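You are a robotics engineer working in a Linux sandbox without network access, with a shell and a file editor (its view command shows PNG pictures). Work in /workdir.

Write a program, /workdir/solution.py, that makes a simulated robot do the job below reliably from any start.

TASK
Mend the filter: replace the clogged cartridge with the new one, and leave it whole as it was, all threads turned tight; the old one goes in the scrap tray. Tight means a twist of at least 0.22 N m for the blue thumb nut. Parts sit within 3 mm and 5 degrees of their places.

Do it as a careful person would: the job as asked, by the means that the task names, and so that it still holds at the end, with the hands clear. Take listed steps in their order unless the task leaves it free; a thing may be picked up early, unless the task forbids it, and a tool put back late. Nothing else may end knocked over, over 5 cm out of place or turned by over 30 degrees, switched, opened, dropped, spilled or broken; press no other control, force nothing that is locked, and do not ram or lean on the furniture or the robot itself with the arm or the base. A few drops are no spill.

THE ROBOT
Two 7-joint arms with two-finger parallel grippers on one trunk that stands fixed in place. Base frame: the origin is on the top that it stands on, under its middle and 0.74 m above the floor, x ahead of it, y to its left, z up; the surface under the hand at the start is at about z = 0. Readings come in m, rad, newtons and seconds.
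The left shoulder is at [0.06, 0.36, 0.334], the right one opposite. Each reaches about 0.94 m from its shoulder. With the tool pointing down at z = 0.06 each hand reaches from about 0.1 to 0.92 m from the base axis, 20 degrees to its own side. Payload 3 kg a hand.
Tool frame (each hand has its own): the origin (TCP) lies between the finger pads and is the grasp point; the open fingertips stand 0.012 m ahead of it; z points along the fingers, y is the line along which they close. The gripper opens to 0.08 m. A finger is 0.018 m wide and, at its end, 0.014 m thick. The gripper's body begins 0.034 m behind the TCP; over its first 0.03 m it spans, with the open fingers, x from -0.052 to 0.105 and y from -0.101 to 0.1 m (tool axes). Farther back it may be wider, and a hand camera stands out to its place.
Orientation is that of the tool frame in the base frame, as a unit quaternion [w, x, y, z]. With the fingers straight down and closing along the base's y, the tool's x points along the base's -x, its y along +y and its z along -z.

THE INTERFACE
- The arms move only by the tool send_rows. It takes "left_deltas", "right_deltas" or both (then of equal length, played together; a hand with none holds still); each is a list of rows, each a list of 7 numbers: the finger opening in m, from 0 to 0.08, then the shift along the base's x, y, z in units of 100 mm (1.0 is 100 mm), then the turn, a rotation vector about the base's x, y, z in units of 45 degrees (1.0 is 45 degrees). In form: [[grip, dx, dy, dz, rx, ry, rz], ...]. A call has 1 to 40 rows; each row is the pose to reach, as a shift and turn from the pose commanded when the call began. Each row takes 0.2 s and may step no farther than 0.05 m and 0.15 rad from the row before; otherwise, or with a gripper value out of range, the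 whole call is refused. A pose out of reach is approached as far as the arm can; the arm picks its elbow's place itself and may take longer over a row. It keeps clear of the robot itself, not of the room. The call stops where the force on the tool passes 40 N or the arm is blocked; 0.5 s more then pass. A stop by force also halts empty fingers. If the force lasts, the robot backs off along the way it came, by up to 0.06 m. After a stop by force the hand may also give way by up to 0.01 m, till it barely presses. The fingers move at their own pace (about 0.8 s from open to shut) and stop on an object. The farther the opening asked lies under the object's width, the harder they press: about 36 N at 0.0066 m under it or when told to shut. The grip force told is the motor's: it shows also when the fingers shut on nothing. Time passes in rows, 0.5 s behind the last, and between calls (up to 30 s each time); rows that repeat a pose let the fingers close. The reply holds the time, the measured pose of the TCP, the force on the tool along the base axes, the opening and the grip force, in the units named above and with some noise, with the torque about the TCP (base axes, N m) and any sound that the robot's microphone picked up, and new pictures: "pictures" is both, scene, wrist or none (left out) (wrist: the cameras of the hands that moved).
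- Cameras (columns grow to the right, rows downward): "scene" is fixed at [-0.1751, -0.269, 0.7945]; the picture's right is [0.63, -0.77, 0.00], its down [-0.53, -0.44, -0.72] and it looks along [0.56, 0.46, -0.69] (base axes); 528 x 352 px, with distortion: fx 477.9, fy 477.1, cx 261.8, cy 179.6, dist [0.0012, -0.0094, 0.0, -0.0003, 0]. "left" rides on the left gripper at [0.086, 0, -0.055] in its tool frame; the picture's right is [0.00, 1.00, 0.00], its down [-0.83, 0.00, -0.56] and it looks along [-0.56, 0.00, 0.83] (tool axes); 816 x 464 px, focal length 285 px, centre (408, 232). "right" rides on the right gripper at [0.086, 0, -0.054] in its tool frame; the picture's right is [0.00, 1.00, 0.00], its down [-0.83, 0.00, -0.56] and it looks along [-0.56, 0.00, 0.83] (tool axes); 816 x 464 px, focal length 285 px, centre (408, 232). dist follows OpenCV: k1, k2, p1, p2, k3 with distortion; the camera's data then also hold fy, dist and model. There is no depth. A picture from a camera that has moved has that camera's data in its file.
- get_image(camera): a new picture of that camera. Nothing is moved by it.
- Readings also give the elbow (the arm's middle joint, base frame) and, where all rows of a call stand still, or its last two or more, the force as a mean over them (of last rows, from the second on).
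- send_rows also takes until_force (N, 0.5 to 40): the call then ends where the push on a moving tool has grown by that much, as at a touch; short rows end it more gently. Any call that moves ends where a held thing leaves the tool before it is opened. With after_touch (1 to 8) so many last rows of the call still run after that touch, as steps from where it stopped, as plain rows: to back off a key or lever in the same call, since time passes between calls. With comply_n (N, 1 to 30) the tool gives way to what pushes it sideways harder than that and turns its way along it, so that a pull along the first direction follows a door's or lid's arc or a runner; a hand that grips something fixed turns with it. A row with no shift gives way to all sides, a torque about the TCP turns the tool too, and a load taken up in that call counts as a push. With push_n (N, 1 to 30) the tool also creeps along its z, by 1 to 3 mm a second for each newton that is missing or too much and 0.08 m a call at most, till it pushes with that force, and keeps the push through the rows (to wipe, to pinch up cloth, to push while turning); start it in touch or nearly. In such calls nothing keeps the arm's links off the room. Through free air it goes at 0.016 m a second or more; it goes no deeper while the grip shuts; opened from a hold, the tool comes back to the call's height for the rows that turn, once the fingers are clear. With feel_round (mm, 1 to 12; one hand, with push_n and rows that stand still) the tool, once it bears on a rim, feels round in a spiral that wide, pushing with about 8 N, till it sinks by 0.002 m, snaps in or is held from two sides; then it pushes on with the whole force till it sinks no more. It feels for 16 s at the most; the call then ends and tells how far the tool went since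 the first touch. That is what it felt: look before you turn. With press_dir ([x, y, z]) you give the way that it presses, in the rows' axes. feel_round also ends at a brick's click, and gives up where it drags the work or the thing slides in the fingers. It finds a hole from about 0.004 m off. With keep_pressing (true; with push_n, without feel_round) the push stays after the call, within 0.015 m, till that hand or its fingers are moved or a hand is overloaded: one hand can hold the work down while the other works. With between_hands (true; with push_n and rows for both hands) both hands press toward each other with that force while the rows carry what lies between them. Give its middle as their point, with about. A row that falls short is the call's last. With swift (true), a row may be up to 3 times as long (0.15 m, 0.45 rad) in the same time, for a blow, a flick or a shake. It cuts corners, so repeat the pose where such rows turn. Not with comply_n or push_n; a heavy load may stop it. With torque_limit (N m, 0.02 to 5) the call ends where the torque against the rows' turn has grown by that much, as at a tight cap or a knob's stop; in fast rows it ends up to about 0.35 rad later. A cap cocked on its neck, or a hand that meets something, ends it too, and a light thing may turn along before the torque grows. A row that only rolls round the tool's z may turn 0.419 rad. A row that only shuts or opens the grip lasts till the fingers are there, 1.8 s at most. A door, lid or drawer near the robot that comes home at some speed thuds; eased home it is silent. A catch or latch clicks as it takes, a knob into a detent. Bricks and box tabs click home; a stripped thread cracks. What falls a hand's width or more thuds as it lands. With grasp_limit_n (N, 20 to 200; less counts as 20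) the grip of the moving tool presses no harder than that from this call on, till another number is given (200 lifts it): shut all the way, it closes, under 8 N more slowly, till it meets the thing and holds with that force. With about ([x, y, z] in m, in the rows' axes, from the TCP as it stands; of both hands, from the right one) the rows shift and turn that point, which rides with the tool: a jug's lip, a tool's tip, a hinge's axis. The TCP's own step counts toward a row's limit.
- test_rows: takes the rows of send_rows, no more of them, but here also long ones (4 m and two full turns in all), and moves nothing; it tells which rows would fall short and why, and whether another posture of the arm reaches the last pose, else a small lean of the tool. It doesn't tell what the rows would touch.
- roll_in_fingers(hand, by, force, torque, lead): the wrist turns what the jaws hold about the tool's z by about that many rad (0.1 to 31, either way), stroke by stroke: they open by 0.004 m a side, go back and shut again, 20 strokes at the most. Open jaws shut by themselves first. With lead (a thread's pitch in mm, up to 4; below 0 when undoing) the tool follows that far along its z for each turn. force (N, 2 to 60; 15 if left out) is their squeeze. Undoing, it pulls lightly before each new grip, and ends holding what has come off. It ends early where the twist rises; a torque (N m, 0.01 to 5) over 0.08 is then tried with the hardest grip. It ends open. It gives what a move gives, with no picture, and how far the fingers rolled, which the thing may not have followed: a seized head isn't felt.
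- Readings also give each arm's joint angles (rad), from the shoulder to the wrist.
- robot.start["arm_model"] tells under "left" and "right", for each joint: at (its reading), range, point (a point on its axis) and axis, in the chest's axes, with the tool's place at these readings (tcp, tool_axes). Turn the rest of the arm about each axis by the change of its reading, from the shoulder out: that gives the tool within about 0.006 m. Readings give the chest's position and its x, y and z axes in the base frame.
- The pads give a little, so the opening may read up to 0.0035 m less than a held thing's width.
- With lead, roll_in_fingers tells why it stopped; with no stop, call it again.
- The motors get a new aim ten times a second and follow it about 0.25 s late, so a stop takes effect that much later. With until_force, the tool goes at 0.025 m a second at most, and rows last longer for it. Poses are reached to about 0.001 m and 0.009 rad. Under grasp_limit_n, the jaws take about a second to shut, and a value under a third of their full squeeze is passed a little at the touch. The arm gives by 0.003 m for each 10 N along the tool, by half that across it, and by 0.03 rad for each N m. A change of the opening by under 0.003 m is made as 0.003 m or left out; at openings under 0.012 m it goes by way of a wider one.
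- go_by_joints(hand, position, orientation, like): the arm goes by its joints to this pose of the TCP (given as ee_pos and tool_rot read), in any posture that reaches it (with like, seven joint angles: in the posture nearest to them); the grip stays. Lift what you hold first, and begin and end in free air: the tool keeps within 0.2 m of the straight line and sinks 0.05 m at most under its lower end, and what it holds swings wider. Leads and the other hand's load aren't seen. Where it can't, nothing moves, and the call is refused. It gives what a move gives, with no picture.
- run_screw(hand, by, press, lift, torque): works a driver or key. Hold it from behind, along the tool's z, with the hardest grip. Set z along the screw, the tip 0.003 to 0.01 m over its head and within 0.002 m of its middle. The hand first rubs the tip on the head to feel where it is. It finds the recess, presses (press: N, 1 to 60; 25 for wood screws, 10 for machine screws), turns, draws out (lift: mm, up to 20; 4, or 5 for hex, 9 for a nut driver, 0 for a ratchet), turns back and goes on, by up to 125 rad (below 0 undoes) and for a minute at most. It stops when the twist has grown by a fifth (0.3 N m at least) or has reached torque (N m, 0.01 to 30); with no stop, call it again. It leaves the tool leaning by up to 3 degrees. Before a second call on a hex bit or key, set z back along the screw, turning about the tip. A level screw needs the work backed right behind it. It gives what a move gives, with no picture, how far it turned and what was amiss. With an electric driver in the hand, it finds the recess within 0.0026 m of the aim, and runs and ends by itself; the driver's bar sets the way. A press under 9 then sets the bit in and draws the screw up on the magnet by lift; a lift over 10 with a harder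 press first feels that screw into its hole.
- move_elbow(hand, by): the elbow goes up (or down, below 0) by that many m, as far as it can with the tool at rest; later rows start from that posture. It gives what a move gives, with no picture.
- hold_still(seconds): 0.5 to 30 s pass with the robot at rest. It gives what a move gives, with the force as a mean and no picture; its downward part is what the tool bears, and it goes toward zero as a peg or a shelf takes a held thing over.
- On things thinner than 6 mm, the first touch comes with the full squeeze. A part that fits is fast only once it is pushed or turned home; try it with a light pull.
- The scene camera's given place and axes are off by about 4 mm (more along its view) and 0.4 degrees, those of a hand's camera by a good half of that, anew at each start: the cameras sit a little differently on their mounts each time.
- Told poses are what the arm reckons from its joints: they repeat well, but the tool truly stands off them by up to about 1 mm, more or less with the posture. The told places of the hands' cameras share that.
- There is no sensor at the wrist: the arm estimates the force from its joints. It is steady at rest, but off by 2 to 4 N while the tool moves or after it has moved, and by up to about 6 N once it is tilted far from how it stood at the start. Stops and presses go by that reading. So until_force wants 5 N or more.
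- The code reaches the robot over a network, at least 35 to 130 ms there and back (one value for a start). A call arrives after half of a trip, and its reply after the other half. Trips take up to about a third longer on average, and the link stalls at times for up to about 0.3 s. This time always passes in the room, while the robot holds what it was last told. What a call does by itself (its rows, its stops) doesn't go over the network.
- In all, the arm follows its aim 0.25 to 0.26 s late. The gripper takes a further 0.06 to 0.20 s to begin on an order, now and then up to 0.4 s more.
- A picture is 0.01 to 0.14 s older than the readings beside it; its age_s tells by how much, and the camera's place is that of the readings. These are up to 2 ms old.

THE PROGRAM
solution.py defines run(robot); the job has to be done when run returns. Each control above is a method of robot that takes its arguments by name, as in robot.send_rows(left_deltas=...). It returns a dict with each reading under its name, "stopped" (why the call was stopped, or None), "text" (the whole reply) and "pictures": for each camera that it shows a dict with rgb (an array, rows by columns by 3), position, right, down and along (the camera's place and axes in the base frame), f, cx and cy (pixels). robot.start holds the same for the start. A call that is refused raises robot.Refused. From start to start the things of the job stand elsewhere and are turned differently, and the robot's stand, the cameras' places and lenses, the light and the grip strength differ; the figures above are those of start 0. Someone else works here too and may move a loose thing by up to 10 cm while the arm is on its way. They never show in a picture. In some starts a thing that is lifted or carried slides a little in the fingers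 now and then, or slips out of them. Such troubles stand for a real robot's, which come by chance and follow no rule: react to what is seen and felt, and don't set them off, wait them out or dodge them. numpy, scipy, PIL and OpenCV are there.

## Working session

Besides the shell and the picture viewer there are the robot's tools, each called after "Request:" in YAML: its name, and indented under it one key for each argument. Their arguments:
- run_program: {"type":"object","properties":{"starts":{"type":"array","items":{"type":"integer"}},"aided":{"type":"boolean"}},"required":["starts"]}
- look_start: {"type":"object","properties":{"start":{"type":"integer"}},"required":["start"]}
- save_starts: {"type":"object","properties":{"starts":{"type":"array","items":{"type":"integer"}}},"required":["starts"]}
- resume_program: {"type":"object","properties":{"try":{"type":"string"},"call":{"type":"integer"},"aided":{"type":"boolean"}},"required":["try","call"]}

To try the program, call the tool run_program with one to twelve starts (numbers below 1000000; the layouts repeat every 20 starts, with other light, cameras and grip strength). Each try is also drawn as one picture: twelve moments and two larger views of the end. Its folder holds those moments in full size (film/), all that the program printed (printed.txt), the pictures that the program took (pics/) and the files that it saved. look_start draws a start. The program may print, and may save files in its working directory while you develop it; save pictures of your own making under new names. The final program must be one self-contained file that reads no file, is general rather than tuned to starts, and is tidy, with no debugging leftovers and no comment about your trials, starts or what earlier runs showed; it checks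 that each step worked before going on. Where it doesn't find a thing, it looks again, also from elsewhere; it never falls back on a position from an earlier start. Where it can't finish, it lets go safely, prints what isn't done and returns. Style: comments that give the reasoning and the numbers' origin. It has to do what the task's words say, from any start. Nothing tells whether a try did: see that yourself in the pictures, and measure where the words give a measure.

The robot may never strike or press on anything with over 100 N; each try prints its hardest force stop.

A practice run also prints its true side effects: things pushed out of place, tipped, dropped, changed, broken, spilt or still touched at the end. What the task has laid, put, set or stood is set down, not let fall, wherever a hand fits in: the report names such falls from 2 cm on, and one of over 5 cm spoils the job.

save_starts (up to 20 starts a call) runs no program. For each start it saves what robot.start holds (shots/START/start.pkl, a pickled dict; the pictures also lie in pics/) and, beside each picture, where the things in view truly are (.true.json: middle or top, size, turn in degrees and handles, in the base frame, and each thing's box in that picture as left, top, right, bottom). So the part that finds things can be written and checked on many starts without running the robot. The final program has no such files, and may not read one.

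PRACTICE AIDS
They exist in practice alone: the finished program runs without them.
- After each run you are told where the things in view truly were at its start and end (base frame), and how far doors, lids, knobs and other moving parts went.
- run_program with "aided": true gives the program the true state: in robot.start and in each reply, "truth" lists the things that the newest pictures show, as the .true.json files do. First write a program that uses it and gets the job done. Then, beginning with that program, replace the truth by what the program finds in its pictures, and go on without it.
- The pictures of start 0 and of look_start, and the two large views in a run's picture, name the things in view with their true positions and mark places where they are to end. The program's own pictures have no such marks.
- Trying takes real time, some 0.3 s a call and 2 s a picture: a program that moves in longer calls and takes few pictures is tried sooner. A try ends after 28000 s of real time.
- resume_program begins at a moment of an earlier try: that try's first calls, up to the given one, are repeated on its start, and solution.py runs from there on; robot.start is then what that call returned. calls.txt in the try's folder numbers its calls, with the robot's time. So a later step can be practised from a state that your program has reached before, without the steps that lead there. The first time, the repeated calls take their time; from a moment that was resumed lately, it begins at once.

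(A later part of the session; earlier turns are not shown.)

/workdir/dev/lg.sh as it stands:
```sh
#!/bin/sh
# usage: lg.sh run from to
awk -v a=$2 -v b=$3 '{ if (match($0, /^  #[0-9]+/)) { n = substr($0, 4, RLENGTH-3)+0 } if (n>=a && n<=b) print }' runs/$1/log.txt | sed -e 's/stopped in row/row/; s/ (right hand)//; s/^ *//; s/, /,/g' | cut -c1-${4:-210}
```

Request:
run_program:
  starts: [3,5,7,9,10,16,31,34,35,37,38,39]
  aided: true

```text
start 3: the program ran to its end; ended at 509 s after 292 calls; force stops 0; side effects: none; picture: runs/016_start3/film.png
truly, at the start (base frame, m): filter head middle [0.406, 0.194, 0.092], turned -79.0 degrees; new cartridge middle [0.413, -0.06, 0.048], turned -137.0 degrees; pressure plate middle [0.406, 0.194, 0.143], turned -79.0 degrees; filter dome middle [0.406, 0.194, 0.108], turned -79.0 degrees; blue thumb nut middle [0.406, 0.194, 0.164], turned -79.0 degrees; clogged cartridge middle [0.406, 0.194, 0.098], turned -79.0 degrees; scrap tray top [0.368, 0.396, 0.013], turned 87.0 degrees; filter leaflet middle [0.634, -0.134, 0.133], turned -94.0 degrees; scrap tray middle [0.368, 0.396, 0.024], turned -93.0 degrees; filter board middle [0.358, 0.172, 0.005], turned -93.0 degrees
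truly, at the end (base frame, m): filter head middle [0.406, 0.194, 0.092], turned -79.0 degrees; new cartridge middle [0.406, 0.194, 0.098], turned -107.0 degrees; pressure plate middle [0.406, 0.194, 0.143], turned -77.0 degrees; filter dome middle [0.406, 0.194, 0.107], turned -124.0 degrees; blue thumb nut middle [0.406, 0.194, 0.164], turned -127.0 degrees; clogged cartridge middle [0.367, 0.396, 0.052], turned 162.0 degrees; scrap tray top [0.368, 0.396, 0.013], turned 87.0 degrees; scrap tray middle [0.368, 0.396, 0.024], turned -93.0 degrees; filter board middle [0.358, 0.172, 0.005], turned -93.0 degrees; folded orange t-shirt middle [0.351, 0.84, 0.031], turned -89.0 degrees; folded orange t-shirt middle [0.361, 0.844, 0.01], turned -91.0 degrees; black peg middle [0.607, 0.79, 0.008], turned -82.0 degrees; orange t-shirt middle [0.104, 0.884, 0.036], its own corners (two of the hem, then the upper outer ends) [[0.025, 0.88, 0.005], [0.097, 0.888, 0.005], [0.153, 0.786, 0.005], [0.049, 0.961, 0.005]], the middle of its top edge [0.188, 0.861, 0.009], 20% lying open; teal peg middle [0.607, 0.855, 0.008], turned -96.0 degrees; white wash basket middle [0.101, 0.875, 0.04], turned -90.0 degrees
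#283 The thumb nut is tight, at about 0.53 N m.
#292 The filter is mended, and the clogged cartridge is in the tray.
t=509 real=907 calls=292

start 5: the program ran to its end; ended at 956 s after 542 calls; force stops 0; side effects: none; picture: runs/016_start5/film.png
truly, at the start (base frame, m): filter head middle [0.373, 0.018, 0.092], turned -142.0 degrees; new cartridge middle [0.436, -0.273, 0.048], turned 25.0 degrees; pressure plate middle [0.373, 0.018, 0.143], turned -142.0 degrees; filter dome middle [0.373, 0.018, 0.108], turned -142.0 degrees; blue thumb nut middle [0.373, 0.018, 0.164], turned -142.0 degrees; clogged cartridge middle [0.373, 0.018, 0.098], turned -142.0 degrees; scrap tray top [0.371, 0.201, 0.013], turned 89.0 degrees; scrap tray middle [0.371, 0.201, 0.024], turned -91.0 degrees; filter leaflet middle [0.634, -0.275, 0.133], turned -92.0 degrees
truly, at the end (base frame, m): filter head middle [0.373, 0.019, 0.092], turned -142.0 degrees; new cartridge middle [0.374, 0.019, 0.098], turned 105.0 degrees; pressure plate middle [0.374, 0.019, 0.143], turned -143.0 degrees; filter dome middle [0.282, -0.093, 0.058], turned 63.0 degrees; blue thumb nut middle [0.338, -0.168, 0.017], turned -153.0 degrees; clogged cartridge middle [0.369, 0.199, 0.052], turned -142.0 degrees; scrap tray top [0.371, 0.201, 0.013], turned 89.0 degrees; filter board middle [0.365, -0.024, 0.005], turned -91.0 degrees; filter leaflet middle [0.635, -0.275, 0.133], turned -92.0 degrees; scrap tray middle [0.371, 0.201, 0.024], turned -91.0 degrees
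#152 Setback: the fingers are empty.
#208 Setback: the new cartridge did not come to rest where it should.
#209 Setback: the arm fell short.
#247 Setback: the fingers are empty.
#329 Setback: the fingers are empty.
#512 Setback: the arm fell short.
#513 Setback: the arm fell short.
#541 The left hand could not get clear: the arm fell short.
#542 Not done: fitting the dome, fitting the thumb nut
t=956 real=1335 calls=542

start 7: the program ran to its end; ended at 542 s after 297 calls; force stops 0; side effects: none; picture: runs/016_start7/film.png
truly, at the start (base frame, m): filter head middle [0.344, 0.009, 0.092], turned -41.0 degrees; new cartridge middle [0.347, -0.294, 0.048], turned 115.0 degrees; pressure plate middle [0.344, 0.009, 0.143], turned -41.0 degrees; filter dome middle [0.344, 0.009, 0.108], turned -41.0 degrees; blue thumb nut middle [0.344, 0.009, 0.164], turned -41.0 degrees; clogged cartridge middle [0.344, 0.009, 0.098], turned -41.0 degrees; scrap tray top [0.371, 0.205, 0.013], turned 90.0 degrees; filter leaflet middle [0.645, -0.205, 0.133], turned -89.0 degrees; scrap tray middle [0.371, 0.205, 0.024], turned -90.0 degrees
truly, at the end (base frame, m): filter head middle [0.344, 0.009, 0.092], turned -41.0 degrees; new cartridge middle [0.344, 0.009, 0.098], turned 115.0 degrees; pressure plate middle [0.345, 0.009, 0.143], turned -41.0 degrees; filter dome middle [0.345, 0.01, 0.107], turned -41.0 degrees; blue thumb nut middle [0.344, 0.009, 0.164], turned -81.0 degrees; clogged cartridge middle [0.369, 0.203, 0.052], turned -11.0 degrees; scrap tray top [0.371, 0.205, 0.013], turned 90.0 degrees; scrap tray middle [0.371, 0.205, 0.024], turned -90.0 degrees; folded orange t-shirt middle [0.351, 0.64, 0.031], turned -89.0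 degrees; folded orange t-shirt middle [0.361, 0.644, 0.01], turned -91.0 degrees; filter board middle [0.371, -0.02, 0.005], turned -90.0 degrees; peg tin middle [0.606, 0.75, 0.028], turned 90.0 degrees; teal peg middle [0.607, 0.655, 0.008], turned -96.0 degrees; black peg middle [0.607, 0.59, 0.008], turned -82.0 degrees
#288 The thumb nut is tight, at about 0.75 N m.
#297 The filter is mended, and the clogged cartridge is in the tray.
t=542 real=948 calls=297

start 9: the program ran to its end; ended at 1000 s after 520 calls; force stops 0; side effects: none; picture: runs/016_start9/film.png
truly, at the start (base frame, m): filter head middle [0.32, 0.072, 0.092], turned -78.0 degrees; new cartridge middle [0.39, -0.228, 0.048], turned -117.0 degrees; pressure plate middle [0.32, 0.072, 0.143], turned -78.0 degrees; filter dome middle [0.32, 0.072, 0.108], turned -78.0 degrees; blue thumb nut middle [0.32, 0.072, 0.164], turned -78.0 degrees; clogged cartridge middle [0.32, 0.072, 0.098], turned -78.0 degrees; scrap tray top [0.362, 0.285, 0.013], turned 93.0 degrees; filter leaflet middle [0.636, -0.18, 0.133], turned -90.0 degrees; scrap tray middle [0.362, 0.285, 0.024], turned -87.0 degrees; filter board middle [0.373, 0.06, 0.005], turned -87.0 degrees
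truly, at the end (base frame, m): filter head middle [0.32, 0.072, 0.092], turned -78.0 degrees; new cartridge middle [0.321, 0.072, 0.098], turned -117.0 degrees; filter dome middle [0.38, -0.081, 0.058], turned -146.0 degrees; blue thumb nut middle [0.285, -0.087, 0.017], turned -66.0 degrees; filter board middle [0.373, 0.06, 0.005], turned -87.0 degrees; filter leaflet middle [0.636, -0.18, 0.133], turned -90.0 degrees
#196 Setback: the fingers are empty.
#480 Setback: the arm fell short.
#487 Setback: the arm fell short.
#488 Setback: the arm fell short.
#520 Not done: fitting the dome, fitting the thumb nut
t=1000 real=1448 calls=520

start 10: the program ran to its end; ended at 577 s after 349 calls; force stops 0; side effects: none; picture: runs/016_start10/film.png
truly, at the start (base frame, m): filter head middle [0.326, 0.05, 0.092], turned -92.0 degrees; new cartridge middle [0.341, -0.168, 0.048], turned 109.0 degrees; pressure plate middle [0.326, 0.05, 0.143], turned -92.0 degrees; filter dome middle [0.326, 0.05, 0.108], turned -92.0 degrees; blue thumb nut middle [0.326, 0.05, 0.164], turned -92.0 degrees; clogged cartridge middle [0.326, 0.05, 0.098], turned -92.0 degrees; scrap tray top [0.373, 0.266, 0.013], turned 90.0 degrees; filter leaflet middle [0.633, -0.173, 0.133], turned -92.0 degrees; scrap tray middle [0.373, 0.266, 0.024], turned -90.0 degrees; filter board middle [0.374, 0.041, 0.005], turned -90.0 degrees
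truly, at the end (base frame, m): filter head middle [0.325, 0.048, 0.092], turned -92.0 degrees; new cartridge middle [0.325, 0.049, 0.098], turned 124.0 degrees; pressure plate middle [0.326, 0.048, 0.143], turned -166.0 degrees; filter dome middle [0.325, 0.048, 0.107], turned -92.0 degrees; blue thumb nut middle [0.325, 0.048, 0.164], turned -151.0 degrees; clogged cartridge middle [0.369, 0.264, 0.052], turned -92.0 degrees; scrap tray top [0.372, 0.264, 0.013], turned 90.0 degrees; scrap tray middle [0.372, 0.264, 0.024], turned -90.0 degrees; folded orange t-shirt middle [0.351, 0.74, 0.031], turned -89.0 degrees; folded orange t-shirt middle [0.361, 0.744, 0.01], turned -91.0 degrees; filter board middle [0.374, 0.039, 0.005], turned -90.0 degrees; black peg middle [0.607, 0.69, 0.008], turned -82.0 degrees; teal peg middle [0.607, 0.755, 0.008], turned -96.0 degrees; peg tin middle [0.606, 0.85, 0.028], turned 90.0 degrees
#112 Setback: the fingers are empty.
#340 The thumb nut is tight, at about 0.68 N m.
#349 The filter is mended, and the clogged cartridge is in the tray.
t=577 real=1071 calls=349

start 16: the program ran to its end; ended at 546 s after 329 calls; force stops 0; side effects: none; picture: runs/016_start16/film.png
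truly, at the start (base frame, m): filter head middle [0.355, 0.144, 0.092], turned -118.0 degrees; new cartridge middle [0.287, -0.03, 0.048], turned 51.0 degrees; pressure plate middle [0.355, 0.144, 0.143], turned -118.0 degrees; filter dome middle [0.355, 0.144, 0.108], turned -118.0 degrees; blue thumb nut middle [0.355, 0.144, 0.164], turned -118.0 degrees; clogged cartridge middle [0.355, 0.144, 0.098], turned -118.0 degrees; scrap tray top [0.321, 0.405, 0.013], turned 90.0 degrees; scrap tray middle [0.321, 0.405, 0.024], turned -90.0 degrees; filter leaflet middle [0.577, -0.081, 0.133], turned -91.0 degrees; filter board middle [0.321, 0.18, 0.005], turned -90.0 degrees; black peg middle [0.557, 0.79, 0.008], turned -82.0 degrees
truly, at the end (base frame, m): filter head middle [0.355, 0.144, 0.092], turned -118.0 degrees; new cartridge middle [0.354, 0.143, 0.098], turned 68.0 degrees; filter dome middle [0.354, 0.144, 0.107], turned -118.0 degrees; clogged cartridge middle [0.332, 0.372, 0.052], turned 131.0 degrees; scrap tray top [0.321, 0.413, 0.013], turned 91.0 degrees; scrap tray middle [0.321, 0.413, 0.024], turned -89.0 degrees; filter board middle [0.321, 0.18, 0.005], turned -90.0 degrees; folded orange t-shirt middle [0.301, 0.84, 0.031], turned -89.0 degrees; folded orange t-shirt middle [0.311, 0.844, 0.01], turned -91.0 degrees; black peg middle [0.557, 0.79, 0.008], turned -82.0 degrees; teal peg middle [0.557, 0.855, 0.008], turned -96.0 degrees; peg tin middle [0.556, 0.95, 0.028], turned 90.0 degrees
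#71 Setback: the fingers are empty.
#141 Setback: the arm fell short.
#146 Setback: the clogged cartridge did not come to rest where it should.
#147 Setback: the arm fell short.
#320 The thumb nut is tight, at about 0.84 N m.
#329 The filter is mended, and the clogged cartridge is in the tray.
t=546 real=961 calls=329

start 31: the program ran to its end; ended at 540 s after 302 calls; force stops 0; side effects: none; picture: runs/016_start31/film.png
truly, at the start (base frame, m): filter head middle [0.31, 0.011, 0.092], turned -91.0 degrees; new cartridge middle [0.41, -0.292, 0.048], turned 112.0 degrees; pressure plate middle [0.31, 0.011, 0.143], turned -91.0 degrees; filter dome middle [0.31, 0.011, 0.108], turned -91.0 degrees; blue thumb nut middle [0.31, 0.011, 0.164], turned -91.0 degrees; clogged cartridge middle [0.31, 0.011, 0.098], turned -91.0 degrees; scrap tray top [0.371, 0.205, 0.013], turned 90.0 degrees; filter leaflet middle [0.628, -0.289, 0.133], turned -93.0 degrees; scrap tray middle [0.371, 0.205, 0.024], turned -90.0 degrees
truly, at the end (base frame, m): filter head middle [0.31, 0.011, 0.092], turned -91.0 degrees; new cartridge middle [0.311, 0.011, 0.098], turned 112.0 degrees; pressure plate middle [0.31, 0.011, 0.143], turned -91.0 degrees; filter dome middle [0.311, 0.011, 0.107], turned -91.0 degrees; blue thumb nut middle [0.31, 0.011, 0.164], turned -138.0 degrees; clogged cartridge middle [0.37, 0.203, 0.052], turned -76.0 degrees; scrap tray top [0.371, 0.205, 0.013], turned 90.0 degrees; scrap tray middle [0.371, 0.205, 0.024], turned -90.0 degrees; folded orange t-shirt middle [0.351, 0.64, 0.031], turned -89.0 degrees; folded orange t-shirt middle [0.361, 0.644, 0.01], turned -91.0 degrees; filter board middle [0.371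, -0.02, 0.005], turned -90.0 degrees; peg tin middle [0.606, 0.75, 0.028], turned 90.0 degrees; white wash basket middle [0.101, 0.675, 0.04], turned -90.0 degrees; teal peg middle [0.607, 0.655, 0.008], turned -96.0 degrees; black peg middle [0.607, 0.59, 0.008], turned -82.0 degrees
#293 The thumb nut is tight, at about 0.66 N m.
#302 The filter is mended, and the clogged cartridge is in the tray.
t=540 real=955 calls=302

start 34: the program ran to its end; ended at 504 s after 300 calls; force stops 0; side effects: none; picture: runs/016_start34/film.png
truly, at the start (base frame, m): filter head middle [0.353, -0.024, 0.092], turned -108.0 degrees; new cartridge middle [0.398, -0.231, 0.048], turned -171.0 degrees; pressure plate middle [0.353, -0.024, 0.143], turned -108.0 degrees; filter dome middle [0.353, -0.024, 0.108], turned -108.0 degrees; blue thumb nut middle [0.353, -0.024, 0.164], turned -108.0 degrees; clogged cartridge middle [0.353, -0.024, 0.098], turned -108.0 degrees; scrap tray top [0.374, 0.219, 0.013], turned 92.0 degrees; filter leaflet middle [0.648, -0.279, 0.133], turned -90.0 degrees; scrap tray middle [0.374, 0.219, 0.024], turned -88.0 degrees; filter board middle [0.381, -0.006, 0.005], turned -88.0 degrees
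truly, at the end (base frame, m): filter head middle [0.352, -0.024, 0.092], turned -109.0 degrees; new cartridge middle [0.353, -0.024, 0.098], turned -171.0 degrees; pressure plate middle [0.352, -0.023, 0.143], turned -112.0 degrees; filter dome middle [0.352, -0.023, 0.107], turned -109.0 degrees; blue thumb nut middle [0.352, -0.024, 0.164], turned -135.0 degrees; clogged cartridge middle [0.376, 0.216, 0.052], turned -108.0 degrees; scrap tray top [0.374, 0.219, 0.013], turned 92.0 degrees; scrap tray middle [0.374, 0.219, 0.024], turned -88.0 degrees; folded orange t-shirt middle [0.351, 0.64, 0.031], turned -89.0 degrees; folded orange t-shirt middle [0.361, 0.644, 0.01], turned -91.0 degrees; filter board middle [0.381, -0.006, 0.005], turned -88.0 degrees; peg tin middle [0.606, 0.75, 0.028], turned 90.0 degrees; teal peg middle [0.607, 0.655, 0.008], turned -96.0 degrees; black peg middle [0.607, 0.59, 0.008], turned -82.0 degrees
#291 The thumb nut is tight, at about 0.72 N m.
#300 The filter is mended, and the clogged cartridge is in the tray.
t=504 real=919 calls=300

start 35: the program ran to its end; ended at 525 s after 329 calls; force stops 22, the hardest at 67 N; side effects: none; picture: runs/016_start35/film.png
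truly, at the start (base frame, m): filter head middle [0.35, -0.059, 0.092], turned -134.0 degrees; new cartridge middle [0.427, -0.24, 0.048], turned 39.0 degrees; pressure plate middle [0.35, -0.059, 0.143], turned -134.0 degrees; filter dome middle [0.35, -0.059, 0.108], turned -134.0 degrees; blue thumb nut middle [0.35, -0.059, 0.164], turned -134.0 degrees; clogged cartridge middle [0.35, -0.059, 0.098], turned -134.0 degrees; scrap tray top [0.359, 0.222, 0.013], turned 89.0 degrees; filter leaflet middle [0.64, -0.196, 0.133], turned -88.0 degrees; scrap tray middle [0.359, 0.222, 0.024], turned -91.0 degrees; filter board middle [0.355, -0.003, 0.005], turned -91.0 degrees
truly, at the end (base frame, m): filter head middle [0.35, -0.059, 0.092], turned -134.0 degrees; new cartridge middle [0.351, -0.059, 0.098], turned 39.0 degrees; pressure plate middle [0.35, -0.059, 0.143], turned -134.0 degrees; filter dome middle [0.493, -0.095, 0.037], turned 61.0 degrees; blue thumb nut middle [0.26, 0.035, 0.017], turned -143.0 degrees; clogged cartridge middle [0.358, 0.218, 0.052], turned -29.0 degrees; scrap tray top [0.359, 0.222, 0.013], turned 89.0 degrees; filter board middle [0.355, -0.003, 0.005], turned -91.0 degrees; filter leaflet middle [0.64, -0.196, 0.133], turned -88.0 degrees; scrap tray middle [0.359, 0.222, 0.024], turned -91.0 degrees
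#195 Setback: the dome is no longer where it was.
#236 Setback: the arm fell short.
#237 Setback: the arm fell short.
#238 Setback: stopped in row 1 (right hand): the force on the tool passed its limit at 52 N (the readings are from after the stop) (hand on the other arm)
#240 Setback: the arm fell short.
#242 Setback: stopped in row 1 (right hand): the force on the tool passed its limit at 43 N (the readings are from after the stop) (hand on the other arm)
#247 Setback: stopped in row 3 (right hand): the force on the tool passed its limit at 55 N (the readings are from after the stop) (hand on the other arm)
#251 Setback: stopped in row 2 (right hand): the force on the tool passed its limit at 55 N (the readings are from after the stop) (hand on the other arm)
#255 Setback: stopped in row 2 (right hand): the force on the tool passed its limit at 60 N (the readings are from after the stop) (hand on the other arm)
#259 Setback: stopped in row 2 (left hand): the force on the tool passed its limit at 61 N (the readings are from after the stop) (hand on the other arm)
#263 Setback: stopped in row 2 (left hand): the force on the tool passed its limit at 53 N (the readings are from after the stop) (hand on the other arm)
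#267 Setback: stopped in row 2 (right hand): the force on the tool passed its limit at 51 N (the readings are from after the stop) (hand on the other arm)
#275 Setback: stopped in row 2 (left hand): the force on the tool passed its limit at 61 N (the readings are from after the stop) (hand on the other arm)
#329 Not done: fitting the dome, fitting the thumb nut
t=525 real=820 calls=329

start 37: the program ran to its end; ended at 485 s after 291 calls; force stops 0; side effects: none; picture: runs/016_start37/film.png
truly, at the start (base frame, m): filter head middle [0.403, 0.072, 0.092], turned -82.0 degrees; new cartridge middle [0.345, -0.221, 0.048], turned -74.0 degrees; pressure plate middle [0.403, 0.072, 0.143], turned -82.0 degrees; filter dome middle [0.403, 0.072, 0.108], turned -82.0 degrees; blue thumb nut middle [0.403, 0.072, 0.164], turned -82.0 degrees; clogged cartridge middle [0.403, 0.072, 0.098], turned -82.0 degrees; scrap tray top [0.348, 0.3, 0.013], turned 91.0 degrees; filter leaflet middle [0.614, -0.176, 0.133], turned -91.0 degrees; scrap tray middle [0.348, 0.3, 0.024], turned -89.0 degrees; filter board middle [0.352, 0.075, 0.005], turned -89.0 degrees
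truly, at the end (base frame, m): filter head middle [0.403, 0.072, 0.092], turned -82.0 degrees; new cartridge middle [0.404, 0.072, 0.098], turned -57.0 degrees; pressure plate middle [0.404, 0.073, 0.143], turned -97.0 degrees; filter dome middle [0.404, 0.072, 0.107], turned -82.0 degrees; blue thumb nut middle [0.403, 0.072, 0.164], turned -102.0 degrees; clogged cartridge middle [0.351, 0.303, 0.052], turned -90.0 degrees; scrap tray middle [0.348, 0.3, 0.024], turned -89.0 degrees; folded orange t-shirt middle [0.351, 0.74, 0.031], turned -89.0 degrees; folded orange t-shirt middle [0.361, 0.744, 0.01], turned -91.0 degrees; filter board middle [0.352, 0.075, 0.005], turned -89.0 degrees; black peg middle [0.607, 0.69, 0.008], turned -82.0 degrees; teal peg middle [0.607, 0.755, 0.008], turned -96.0 degrees; peg tin middle [0.606, 0.85, 0.028], turned 90.0 degrees
#282 The thumb nut is tight, at about 0.71 N m.
#291 The filter is mended, and the clogged cartridge is in the tray.
t=485 real=849 calls=291

start 38: the program ran to its end; ended at 506 s after 298 calls; force stops 0; side effects: none; picture: runs/016_start38/film.png
truly, at the start (base frame, m): filter head middle [0.361, 0.082, 0.092], turned -113.0 degrees; new cartridge middle [0.342, -0.232, 0.048], turned 165.0 degrees; pressure plate middle [0.361, 0.082, 0.143], turned -113.0 degrees; filter dome middle [0.361, 0.082, 0.108], turned -113.0 degrees; blue thumb nut middle [0.361, 0.082, 0.164], turned -113.0 degrees; clogged cartridge middle [0.361, 0.082, 0.098], turned -113.0 degrees; scrap tray top [0.368, 0.282, 0.013], turned 88.0 degrees; filter leaflet middle [0.635, -0.176, 0.133], turned -94.0 degrees; scrap tray middle [0.368, 0.282, 0.024], turned -92.0 degrees; filter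 board middle [0.359, 0.058, 0.005], turned -92.0 degrees
truly, at the end (base frame, m): filter head middle [0.361, 0.083, 0.092], turned -113.0 degrees; new cartridge middle [0.361, 0.083, 0.098], turned -136.0 degrees; pressure plate middle [0.361, 0.083, 0.143], turned -112.0 degrees; filter dome middle [0.361, 0.083, 0.107], turned -114.0 degrees; blue thumb nut middle [0.361, 0.083, 0.164], turned -150.0 degrees; clogged cartridge middle [0.367, 0.283, 0.052], turned -128.0 degrees; scrap tray middle [0.369, 0.283, 0.024], turned -92.0 degrees; folded orange t-shirt middle [0.351, 0.74, 0.031], turned -89.0 degrees; folded orange t-shirt middle [0.361, 0.744, 0.01], turned -91.0 degrees; filter board middle [0.36, 0.058, 0.005], turned -92.0 degrees; black peg middle [0.607, 0.69, 0.008], turned -82.0 degrees; teal peg middle [0.607, 0.755, 0.008], turned -96.0 degrees; peg tin middle [0.606, 0.85, 0.028], turned 90.0 degrees
#289 The thumb nut is tight, at about 0.53 N m.
#298 The filter is mended, and the clogged cartridge is in the tray.
t=506 real=906 calls=298

start 39: the program ran to its end; ended at 532 s after 314 calls; force stops 0; side effects: none; picture: runs/016_start39/film.png
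truly, at the start (base frame, m): filter head middle [0.332, 0.005, 0.092], turned -109.0 degrees; new cartridge middle [0.444, -0.199, 0.048], turned 137.0 degrees; pressure plate middle [0.332, 0.005, 0.143], turned -109.0 degrees; filter dome middle [0.332, 0.005, 0.108], turned -109.0 degrees; blue thumb nut middle [0.332, 0.005, 0.164], turned -109.0 degrees; clogged cartridge middle [0.332, 0.005, 0.098], turned -109.0 degrees; scrap tray top [0.361, 0.28, 0.013], turned 91.0 degrees; scrap tray middle [0.361, 0.28, 0.024], turned -89.0 degrees; filter leaflet middle [0.644, -0.184, 0.133], turned -91.0 degrees; filter board middle [0.364, 0.055, 0.005], turned -89.0 degrees
truly, at the end (base frame, m): filter head middle [0.332, 0.005, 0.092], turned -109.0 degrees; new cartridge middle [0.331, 0.005, 0.098], turned 137.0 degrees; pressure plate middle [0.331, 0.005, 0.143], turned -111.0 degrees; filter dome middle [0.331, 0.004, 0.107], turned -109.0 degrees; blue thumb nut middle [0.332, 0.005, 0.164], turned -138.0 degrees; clogged cartridge middle [0.361, 0.283, 0.052], turned 57.0 degrees; scrap tray top [0.361, 0.281, 0.013], turned 91.0 degrees; scrap tray middle [0.361, 0.281, 0.024], turned -89.0 degrees; folded orange t-shirt middle [0.351, 0.74, 0.031], turned -89.0 degrees; folded orange t-shirt middle [0.361, 0.744, 0.01], turned -91.0 degrees; filter board middle [0.363, 0.056, 0.005], turned -89.0 degrees; black peg middle [0.607, 0.69, 0.008], turned -82.0 degrees; teal peg middle [0.607, 0.755, 0.008], turned -96.0 degrees; peg tin middle [0.606, 0.85, 0.028], turned 90.0 degrees
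#139 Setback: the clogged cartridge did not come to rest where it should.
#140 Setback: the arm fell short.
#305 The thumb nut is tight, at about 0.58 N m.
#314 The filter is mended, and the clogged cartridge is in the tray.
t=532 real=973 calls=314
```

```bash
cd /workdir; F='jaws<\|^#[0-9]* shot [0-9]* [a-z_<]*$'; sh dev/lg.sh 016_start35 190 245 230 | grep -v "$F" | grep -v "look_over\|take_stock q"
```

```text
#190 t=342/534 r go<travel<look_at<pick p=[440.8,91.6,209.7] F=[-1.4,-0.1,-0.8] Tz=-0.25 w=0.08 q4=2.04 q7=0.97
fit fit_at_rest<track<sight q=0.61 x=[440.9,92.2,57.7] [-0.0,-0.0,1.0] d=[0.1,0.2,0.2]
#192 t=343/536 r go<travel<pick<put_on p=[440.8,91.7,201.3] F=[-0.2,0.5,0.9] Tz=-0.04 w=0.08 q4=2.05 q7=0.97
#194 t=348/541 r go<lower<pick<put_on p=[440.8,91.6,136.1] F=[-0.5,-0.2,2.0] Tz=0.02 w=0.08 q4=2.07 q7=1.01 || dome=[0.388,0.067,0.058] tilt 0 yaw -134.0
fit fit_at_rest<track<sight q=0.05 x=[440.1,90.5,57.5] [-0.0,-0.0,1.0] d=[-0.8,-1.6,-0.0]
PRINT Setback: the dome is no longer where it was.
#196 t=349/543 r go<rise<rise_clear<travel p=[440.9,91.7,201.0] F=[-0.9,-0.9,-0.6] Tz=-0.15 w=0.08 q4=2.05 q7=0.97
#197 t=351/544 r go<travel<look_at<take_stock p=[349.2,-59.0,259.8] F=[0.4,0.6,-0.1] Tz=-0.07 w=0.08 q4=2.59 q7=0.71
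#199 t=354/547 r go<travel<look_at<take_stock p=[358.5,224.9,259.4] F=[-1.4,-0.7,1.2] Tz=-0.16 w=0.08 q4=1.72 q7=1.24
#207 t=363/557 r go<travel<look_at<lookouts p=[441.3,91.7,260.2] F=[-1.2,0.4,-0.5] Tz=-0.02 w=0.08 q4=2.00 q7=0.94
#209 t=365/561 r go<travel<look_at<confirm p=[387.0,67.4,210.7] F=[-0.9,0.8,1.3] Tz=0.03 w=0.08 q4=2.24 q7=0.87
#211 t=369/565 r go<travel<look_at<confirm p=[386.8,67.1,209.8] F=[-0.6,-0.5,0.5] Tz=-0.18 w=0.08 q4=2.24 q7=-0.82
fit confirm<search<find_missing q=0.67 x=[386.8,67.7,53.4] [-0.004,0.005,-1.0] d=[-0.1,0.5,-0.5]
fit fit_at_rest<confirm<search q=0.61 x=[386.7,67.6,55.1] [0.0,0.0,-1.0] d=[-0.2,-0.1,-2.4]
fit confirm<search<find_missing q=0.58 x=[386.8,67.7,57.1] [0.007,-0.003,1.0] d=[-0.1,0.4,3.2]
fit fit_at_rest<confirm<search q=0.58 x=[387.0,67.5,57.2] [0.0,0.0,1.0] d=[0.3,-0.2,-0.3]
#213 t=374/570 r go<travel<look_at<pick p=[387.0,67.3,209.8] F=[1.0,0.0,0.6] Tz=-0.11 w=0.08 q4=2.24 q7=-2.88
fit fit_at_rest<track<sight q=0.54 x=[387.9,67.9,56.7] [-0.0,0.0,-1.0] d=[1.2,0.3,-0.8]
#215 t=375/573 r go<travel<pick<bring_within_grip p=[388.3,67.4,201.0] F=[-0.2,0.6,2.4] Tz=0.06 w=0.08 q4=2.24 q7=-2.86
#217 t=380/576 r go<lower<pick<bring_within_grip p=[388.0,67.5,136.3] F=[-1.4,0.4,2.5] Tz=0.1 w=0.08 q4=2.25 q7=-2.74
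fit fit_at_rest<track<sight q=0.64 x=[387.9,67.7,55.4] [-0.0,-0.0,-1.0] d=[-0.0,-0.2,-2.1]
#219 t=382/578 r go<lower<pick<bring_within_grip p=[387.4,67.6,96.0] F=[-0.5,-0.7,1.4] Tz=0.1 w=0.08 q4=2.24 q7=-2.67
fit fit_at_rest<track<sight q=0.51 x=[387.8,67.9,57.1] [-0.0,0.0,-1.0] d=[-0.1,-0.0,-0.4]
#222 t=385/586 r go<rise<pick<bring_within_grip p=[388.4,67.1,105.8] F=[-1.1,-0.5,-0.7] Tz=-0.17 w=0.0575 q4=2.24 q7=-2.69 || dome=[0.388,0.067,0.067] tilt 0 yaw -134.0
#223 t=388/590 r go<rise<rise_clear<pick p=[387.8,67.6,276.4] F=[-0.6,0.0,-0.6] Tz=-0.09 w=0.0575 q4=2.18 q7=-2.98 || dome=[0.388,0.067,0.238] tilt 0 yaw -134.0
#224 t=392/598 r go<travel<turn_over<bring_within_grip p=[383.7,32.8,304.2] F=[-0.4,0.9,-1.6] Tz=-0.23 w=0.0575 q4=2.24 q7=-1.11 || dome=[0.384,0.033,0.266] tilt 0 yaw 110.0
#225 t=396/606 r go<travel<turn_over<bring_within_grip p=[380.1,-0.5,330.7] F=[-0.7,1.4,0.1] Tz=-0.15 w=0.0575 q4=2.28 q7=0.59 || dome=[0.381,0.0,0.292] tilt 0 yaw 1.0
best check_hold<turn_over<bring_within_grip q=0.40 x=[0.2,-0.2,0.1] [0.002] d=[0.2,-0.2,0.1]
best check_hold<turn_over<bring_within_grip q=0.47 x=[2.6,0.2,0.0] [-0.002] d=[2.6,0.2,0.0]
best check_hold<turn_over<bring_within_grip q=0.36 x=[6.2,8.9,0.3] [-0.105] d=[0.2,0.9,0.3]
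#227 t=400/613 r go<turn_over<bring_within_grip<put_on p=[379.9,-1.0,330.4] F=[1.7,-0.4,-0.1] Tz=0.32 w=0.0575 q4=2.71 q7=-0.97 || dome=[0.381,0.038,0.33] tilt 90 yaw 0.0
#228 t=402/617 l go<turn_over<bring_within_grip<put_on p=[439.6,359.1,329.6] F=[0.6,1.4,-0.2] Tz=0.05 w=0.08 q4=2.59 q7=0.18
#229 t=406/623 l go<turn_over<bring_within_grip<put_on p=[379.7,158.6,330.5] F=[3.3,3.0,1.3] Tz=-0.86 w=0.08 q4=2.85 q7=0.65
#230 t=410/629 l go<turn_over<bring_within_grip<put_on p=[379.5,78.3,330.3] F=[1.8,2.1,0.1] Tz=-0.72 w=0.08 q4=2.81 q7=0.61
#233 t=415/636 r go<helper_sets_down<turn_over<bring_within_grip p=[380.1,-100.6,330.0] F=[2.0,-2.2,0.8] Tz=0.37 w=0.0795 q4=2.83 q7=-0.94
#234 t=418/641 r go<helper_sets_down<turn_over<bring_within_grip p=[400.4,-300.3,320.8] F=[-0.8,2.2,1.0] Tz=-0.23 w=0.0795 q4=2.68 q7=-0.14
#235 t=423/648 l go<helper_sets_down<turn_over<bring_within_grip p=[379.5,77.8,329.4] F=[0.8,-0.5,-0.5] Tz=0.13 w=0.058 q4=2.46 q7=0.70 || dome=[0.38,0.078,0.288] tilt 180 yaw -91.0
#236 t=425/652 l go<travel<helper_sets_down<turn_over p=[379.3,-118.1,290.0] F=[-6.1,37.8,2.7] Tz=-0.13 w=0.058 q4=2.09 q7=0.98 left hand out of reach,approached as far as the arm can: row 7 (row 7: the arm would meet the other ar
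PRINT Setback: the arm fell short.
#237 t=426/654 r go<helper_sets_down<take_stock p=[401.2,-310.3,319.4] F=[3.8,-35.7,-1.5] Tz=-0.07 w=0.0795 q4=2.69 q7=-0.17
PRINT Setback: the arm fell short.
#238 t=427/656 r go<helper_sets_down<take_stock p=[401.5,-308.0,320.3] F=[-0.3,-0.8,3.2] Tz=-0.23 w=0.0795 q4=2.69 q7=-0.10 row 1: the force on the tool passed its limit at 52 N (the readings are from after the stop) (hand on the 
PRINT Setback: row 1: the force on the tool passed its limit at 52 N (the readings are from after the stop) (hand on the other arm); the commanded pose is now the measured one.
#239 t=428/657 r go<helper_sets_down<take_stock p=[401.1,-304.2,321.2] F=[2.6,-13.3,4.8] Tz=-0.26 w=0.0795 q4=2.69 q7=-0.07 || dome=[0.38,-0.117,0.245] tilt 173 yaw -91.0
#240 t=429/659 l go<helper_sets_down<take_stock p=[379.2,-108.8,319.1] F=[-5.5,22.3,-9.3] Tz=-0.46 w=0.058 q4=2.01 q7=0.98 || dome=[0.379,-0.109,0.278] tilt 180 yaw -92.0
PRINT Setback: the arm fell short.
#241 t=430/660 r go<helper_sets_down<take_stock p=[403.3,-306.1,326.1] F=[4.5,-21.8,13.5] Tz=-0.33 w=0.0795 q4=2.67 q7=-0.10
PRINT Setback: the arm fell short.
#242 t=431/662 r go<helper_sets_down<take_stock p=[402.4,-303.3,323.6] F=[0.3,0.0,0.1] Tz=-0.09 w=0.0795 q4=2.68 q7=-0.09 row 1: the force on the tool passed its limit at 43 N (the readings are from after the stop) (hand on the ot
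PRINT Setback: row 1: the force on the tool passed its limit at 43 N (the readings are from after the stop) (hand on the other arm); the commanded pose is now the measured one.
#243 t=432/664 r go<helper_sets_down<take_stock p=[400.9,-303.2,322.5] F=[3.1,-8.6,5.3] Tz=-0.32 w=0.0795 q4=2.69 q7=-0.07 || dome=[0.378,-0.102,0.269] tilt 180 yaw -93.0
#244 t=433/665 l go<helper_sets_down<take_stock p=[377.9,-102.0,321.6] F=[-2.4,8.5,0.9] Tz=-0.43 w=0.058 q4=2.03 q7=0.97 || dome=[0.378,-0.102,0.28] tilt 180 yaw -92.0
PRINT Setback: the arm fell short.
#245 t=433/666 r go<helper_sets_down<take_stock p=[400.8,-303.0,322.7] F=[2.0,-7.7,5.3] Tz=-0.28 w=0.0795 q4=2.69 q7=-0.07
```

```bash
cd /workdir && F='jaws<\|^#[0-9]* shot [0-9]* [a-z_<]*$'; sh dev/lg.sh 016_start39 131 146 260 | grep -v "$F"; echo;  sh dev/lg.sh 016_start16 133 152 260 | grep -v "$F"; echo; sh dev/lg.sh 016_start5 200 212 260 | grep -v "$F"
```

```text
#131 t=224/388 r go<rise<pick<scrap p=[333.3,5.2,145.8] F=[0.9,0.2,-4.2] Tz=-0.08 w=0.0395 q4=2.22 q7=0.83 || old=[0.332,0.006,0.108] tilt 0 yaw -109.0
#132 t=226/391 r go<rise<rise_clear<pick p=[333.1,5.0,266.0] F=[0.7,-0.9,-3.8] Tz=-0.1 w=0.0395 q4=2.15 q7=0.77 || old=[0.332,0.005,0.228] tilt 0 yaw -109.0
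#133 t=228/395 r go<travel<set_down<scrap p=[348.8,143.2,267.0] F=[-0.5,-0.9,-1.8] Tz=-0.05 w=0.0395 q4=2.03 q7=1.27 || old=[0.371,0.144,0.236] tilt 37 yaw -105.0
#134 t=233/402 r go<travel<set_down<scrap p=[349.1,143.0,266.3] F=[0.4,-0.5,-2.2] Tz=0.02 w=0.0395 q4=1.99 q7=-0.80 || old=[0.332,0.16,0.236] tilt 37 yaw 30.0
#135 t=235/406 r go<travel<set_down<scrap p=[363.9,280.2,267.0] F=[-1.1,-0.6,2.0] Tz=0.1 w=0.0395 q4=1.00 q7=-0.84 || old=[0.364,0.28,0.228] tilt 0 yaw 26.0
best check_hold<set_down<scrap q=0.75 x=[0.9,-0.1,0.2] [-0.007] d=[0.9,-0.1,0.2]
best check_hold<set_down<scrap q=0.75 x=[1.2,-0.0,0.2] [-0.006] d=[1.2,-0.0,0.2]
best check_hold<set_down<scrap q=0.80 x=[3.2,0.0,0.1] [-0.132] d=[1.2,0.0,0.1]
fit find_flat<find_tray<set_down q=0.71 x=[361.9,282.7,12.6] [] d=[-2.5,2.2,-0.1]
#137 t=236/409 r go<travel<set_down<scrap p=[363.8,280.2,267.6] F=[-1.1,-1.3,0.9] Tz=0.01 w=0.0395 q4=1.00 q7=-0.84
#138 t=240/416 r touch_down<set_down<scrap<take_off p=[364.6,280.6,194.6] F=[-1.9,1.7,0.7] Tz=0.15 w=0.0395 q4=1.05 q7=-0.73 right hand out of reach,approached as far as the arm can: row 16 (row 16: the arm would meet the other arm; short by 0.005 m and 0.0 ra
#139 t=241/417 r touch_down<set_down<scrap<take_off p=[364.6,280.6,194.5] F=[-1.9,1.6,0.7] Tz=0.15 w=0.0395 q4=1.06 q7=-0.73 right hand out of reach,approached as far as the arm can: row 2 (row 2: the arm would meet the other arm; short by 0.004 m and 0.0 rad)
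PRINT Setback: the clogged cartridge did not come to rest where it should.
#140 t=244/422 r go<rise<rise_clear<travel p=[364.3,280.7,379.0] F=[-1.7,1.4,-1.1] Tz=0.01 w=0.0395 q4=0.60 q7=-1.05 || old=[0.364,0.28,0.34] tilt 0 yaw 26.0
PRINT Setback: the arm fell short.
#141 t=245/425 r go<travel<set_down<take_stock p=[362.4,282.6,267.2] F=[-1.2,0.0,1.1] Tz=0.13 w=0.0395 q4=1.45 q7=-1.07 || old=[0.362,0.283,0.229] tilt 0 yaw 56.0
best check_hold<set_down<take_stock q=0.80 x=[0.2,0.0,-0.0] [-0.001] d=[0.2,0.0,-0.0]
best check_hold<set_down<take_stock q=0.80 x=[0.3,0.0,-0.0] [-0.001] d=[0.3,0.0,-0.0]
best check_hold<set_down<take_stock q=0.81 x=[0.3,0.0,-0.0] [-0.002] d=[0.3,0.0,-0.0]
fit find_flat<find_tray<set_down q=0.61 x=[362.0,282.2,11.4] [] d=[0.1,-0.5,-1.2]
#143 t=247/428 r go<travel<set_down<take_stock p=[362.2,282.7,267.2] F=[-1.2,0.1,1.0] Tz=0.12 w=0.0395 q4=1.45 q7=-1.07
#144 t=254/438 r touch_down<set_down<take_stock p=[361.4,282.8,102.8] F=[-2.7,0.8,0.4] Tz=0.17 w=0.0395 q4=1.47 q7=-0.92 || old=[0.361,0.283,0.065] tilt 0 yaw 56.0
#145 t=256/442 r touch_down<set_down<take_stock p=[362.0,283.1,90.3] F=[-1.8,-0.1,2.2] Tz=0.08 w=0.0395 q4=1.46 q7=-0.91 row 9: the force on the tool changed by as much as was asked || old=[0.361,0.283,0.052] tilt 0 yaw 57.0

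#133 t=234/382 r go<lower<pick<scrap p=[354.5,143.4,135.9] F=[0.1,0.0,0.3] Tz=0.31 w=0.0628 q4=1.76 q7=0.84
fit fit_at_rest<track<sight q=0.64 x=[355.5,143.1,97.5] [-0.0,-0.0,1.0] d=[0.5,0.2,-0.5]
#136 t=237/388 r go<rise<pick<scrap p=[354.9,142.6,145.9] F=[0.5,-0.3,-1.6] Tz=-0.02 w=0.0402 q4=1.76 q7=0.85 || old=[0.355,0.143,0.108] tilt 0 yaw -118.0
#137 t=238/390 r go<rise<rise_clear<pick p=[355.0,142.9,266.4] F=[0.5,0.1,-0.8] Tz=-0.04 w=0.0402 q4=1.69 q7=0.89 || old=[0.355,0.143,0.228] tilt 0 yaw -114.0
#138 t=240/394 r go<travel<set_down<scrap p=[309.4,208.1,266.8] F=[0.1,0.1,-1.0] Tz=0.02 w=0.0402 q4=1.87 q7=1.30 || old=[0.332,0.208,0.236] tilt 37 yaw -110.0
#139 t=244/400 r go<travel<set_down<scrap p=[309.0,208.0,266.1] F=[0.6,-0.5,-1.2] Tz=0.12 w=0.0402 q4=1.86 q7=-0.37 || old=[0.305,0.231,0.236] tilt 37 yaw -9.0
#140 t=247/405 r go<travel<set_down<scrap p=[308.6,207.7,265.9] F=[1.3,0.0,-0.7] Tz=0.16 w=0.0402 q4=1.85 q7=-1.88 || old=[0.286,0.202,0.235] tilt 37 yaw 85.0
#141 t=248/408 r go<travel<set_down<scrap p=[316.7,341.5,266.5] F=[-0.1,-0.3,-0.8] Tz=0.09 w=0.0398 q4=1.46 q7=-1.61 right hand out of reach,approached as far as the arm can: row 5 (row 5: the arm would meet the other arm; short by 0.03 m and 0.105 rad) || old
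PRINT Setback: the arm fell short.
#142 t=250/412 r go<travel<set_down<take_stock p=[321.2,404.4,267.8] F=[-0.6,1.0,-1.5] Tz=0.14 w=0.0398 q4=1.41 q7=-1.93 || old=[0.321,0.404,0.23] tilt 1 yaw 114.0
best check_hold<set_down<take_stock q=0.66 x=[0.0,0.0,-0.0] [0.005] d=[0.0,0.0,-0.0]
best check_hold<set_down<take_stock q=0.66 x=[0.2,0.1,-0.0] [0.006] d=[0.2,0.1,-0.0]
best check_hold<set_down<take_stock q=0.74 x=[4.2,0.9,-0.1] [-0.166] d=[-1.8,-1.1,-0.1]
fit find_flat<find_tray<set_down q=0.64 x=[321.0,400.7,2.4] [] d=[1.0,-3.4,-2.4]
#144 t=252/414 r go<travel<set_down<take_stock p=[321.1,404.5,265.4] F=[-0.8,1.3,-0.8] Tz=0.08 w=0.0398 q4=1.41 q7=-1.93 || old=[0.321,0.404,0.227] tilt 1 yaw 115.0
#145 t=256/422 r touch_down<set_down<take_stock p=[321.0,404.6,165.3] F=[0.2,1.0,0.1] Tz=0.21 w=0.0398 q4=1.40 q7=-1.81 right hand out of reach,approached as far as the arm can: row 21 (row 21: the arm would meet the other arm; short by 0.004 m and 0.0 rad) ||
#146 t=257/423 r touch_down<set_down<take_stock p=[320.8,404.7,165.0] F=[0.1,1.1,0.0] Tz=0.2 w=0.0398 q4=1.40 q7=-1.81 right hand out of reach,approached as far as the arm can: row 2 (row 2: the arm would meet the other arm; short by 0.003 m and 0.0 rad)
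PRINT Setback: the clogged cartridge did not come to rest where it should.
#147 t=260/427 r go<rise<rise_clear<travel p=[321.4,404.2,348.5] F=[1.0,0.4,-1.5] Tz=0.09 w=0.0398 q4=1.35 q7=-2.05 || old=[0.321,0.404,0.31] tilt 1 yaw 115.0
PRINT Setback: the arm fell short.
#148 t=261/429 r go<travel<set_down<take_stock p=[332.9,378.0,266.5] F=[0.0,0.3,-0.2] Tz=0.21 w=0.0398 q4=1.55 q7=-2.20 || old=[0.332,0.378,0.228] tilt 1 yaw 130.0
best check_hold<set_down<take_stock q=0.71 x=[0.2,0.1,-0.0] [0.004] d=[0.2,0.1,-0.0]
best check_hold<set_down<take_stock q=0.71 x=[0.4,0.3,-0.0] [0.005] d=[0.4,0.3,-0.0]
best check_hold<set_down<take_stock q=0.77 x=[4.0,0.9,-0.1] [-0.17] d=[-2.0,-1.1,-0.1]
fit find_flat<find_tray<set_down q=0.60 x=[321.0,401.0,2.7] [] d=[-0.0,0.3,0.3]
#150 t=262/432 r go<travel<set_down<take_stock p=[333.0,378.1,266.3] F=[0.0,0.3,-0.2] Tz=0.21 w=0.0398 q4=1.55 q7=-2.20
#151 t=270/442 r touch_down<set_down<take_stock p=[333.1,377.8,101.9] F=[0.3,0.6,-0.3] Tz=0.27 w=0.0398 q4=1.47 q7=-1.98 || old=[0.333,0.378,0.064] tilt 1 yaw 130.0
#152 t=272/446 r touch_down<set_down<take_stock p=[333.0,378.1,90.0] F=[0.3,0.8,0.7] Tz=0.21 w=0.0398 q4=1.46 q7=-1.97 row 9: the force on the tool changed by as much as was asked || old=[0.332,0.378,0.052] tilt 0 yaw 130.0

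#201 t=349/530 r go<rise<pick<bring_within_grip p=[382.8,-279.0,40.2] F=[-0.3,1.6,0.7] Tz=0.21 w=0.0397 q4=2.56 q7=0.63 || new=[0.36,-0.265,0.039] tilt 90 yaw -120.0
#202 t=351/535 r go<rise<rise_clear<pick p=[382.9,-278.6,210.6] F=[0.1,0.4,0.6] Tz=0.18 w=0.0397 q4=2.52 q7=0.18 || new=[0.36,-0.265,0.21] tilt 90 yaw -120.0
#203 t=352/538 r go<rise<rise_clear<travel p=[382.6,-278.3,255.0] F=[0.7,1.3,0.1] Tz=0.25 w=0.0397 q4=2.47 q7=0.17 || new=[0.359,-0.265,0.254] tilt 90 yaw -120.0
#204 t=357/547 r go<travel<set_down<bring_within_grip p=[270.6,86.0,254.9] F=[3.1,0.0,-1.3] Tz=0.09 w=0.0397 q4=2.56 q7=1.54 || new=[0.271,0.086,0.228] tilt 179 yaw -75.0
best check_hold<set_down<bring_within_grip q=0.39 x=[0.2,0.1,-0.4] [0.0] d=[0.2,0.1,-0.4]
best check_hold<set_down<bring_within_grip q=0.39 x=[0.2,0.1,-0.4] [0.0] d=[0.2,0.1,-0.4]
best check_hold<set_down<bring_within_grip q=0.48 x=[-0.3,1.7,0.2] [-0.018] d=[-0.3,-0.3,0.2]
#206 t=358/550 r go<travel<set_down<bring_within_grip p=[271.0,85.8,255.2] F=[3.3,-0.1,-1.3] Tz=0.11 w=0.0397 q4=2.56 q7=1.54
#207 t=365/561 r touch_down<set_down<bring_within_grip<put_on p=[271.5,85.8,136.5] F=[2.5,-0.5,-0.3] Tz=0.19 w=0.0397 q4=2.52 q7=2.05 right hand out of reach,approached as far as the arm can: row 25 (row 25: the arm would meet the robot's body; short by 0.005 
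#208 t=366/563 r touch_down<set_down<bring_within_grip<put_on p=[271.5,85.7,136.5] F=[2.4,-0.5,-0.4] Tz=0.19 w=0.0397 q4=2.52 q7=2.05 right hand out of reach,approached as far as the arm can: row 2 (row 2: the arm would meet the robot's body; short by 0.004 m 
PRINT Setback: the new cartridge did not come to rest where it should.
#209 t=368/567 r go<rise<rise_clear<travel p=[271.1,85.3,324.2] F=[0.7,0.4,-2.2] Tz=-0.11 w=0.0397 q4=2.52 q7=1.53 || new=[0.272,0.086,0.298] tilt 179 yaw -75.0
PRINT Setback: the arm fell short.
#210 t=370/571 r go<travel<set_down<take_stock p=[329.2,-63.6,255.3] F=[-0.6,1.8,0.0] Tz=0.19 w=0.0397 q4=2.65 q7=0.67 || new=[0.308,-0.063,0.238] tilt 127 yaw -81.0
#211 t=375/580 r go<travel<set_down<take_stock p=[329.2,-63.6,254.7] F=[1.0,0.1,0.0] Tz=0.13 w=0.0397 q4=2.65 q7=-1.30 || new=[0.34,-0.082,0.238] tilt 127 yaw 39.0
#212 t=377/585 r go<travel<set_down<take_stock p=[384.3,-217.4,255.0] F=[-0.8,1.5,0.7] Tz=0.09 w=0.0397 q4=2.61 q7=-2.38 || new=[0.384,-0.217,0.228] tilt 179 yaw 45.0
```

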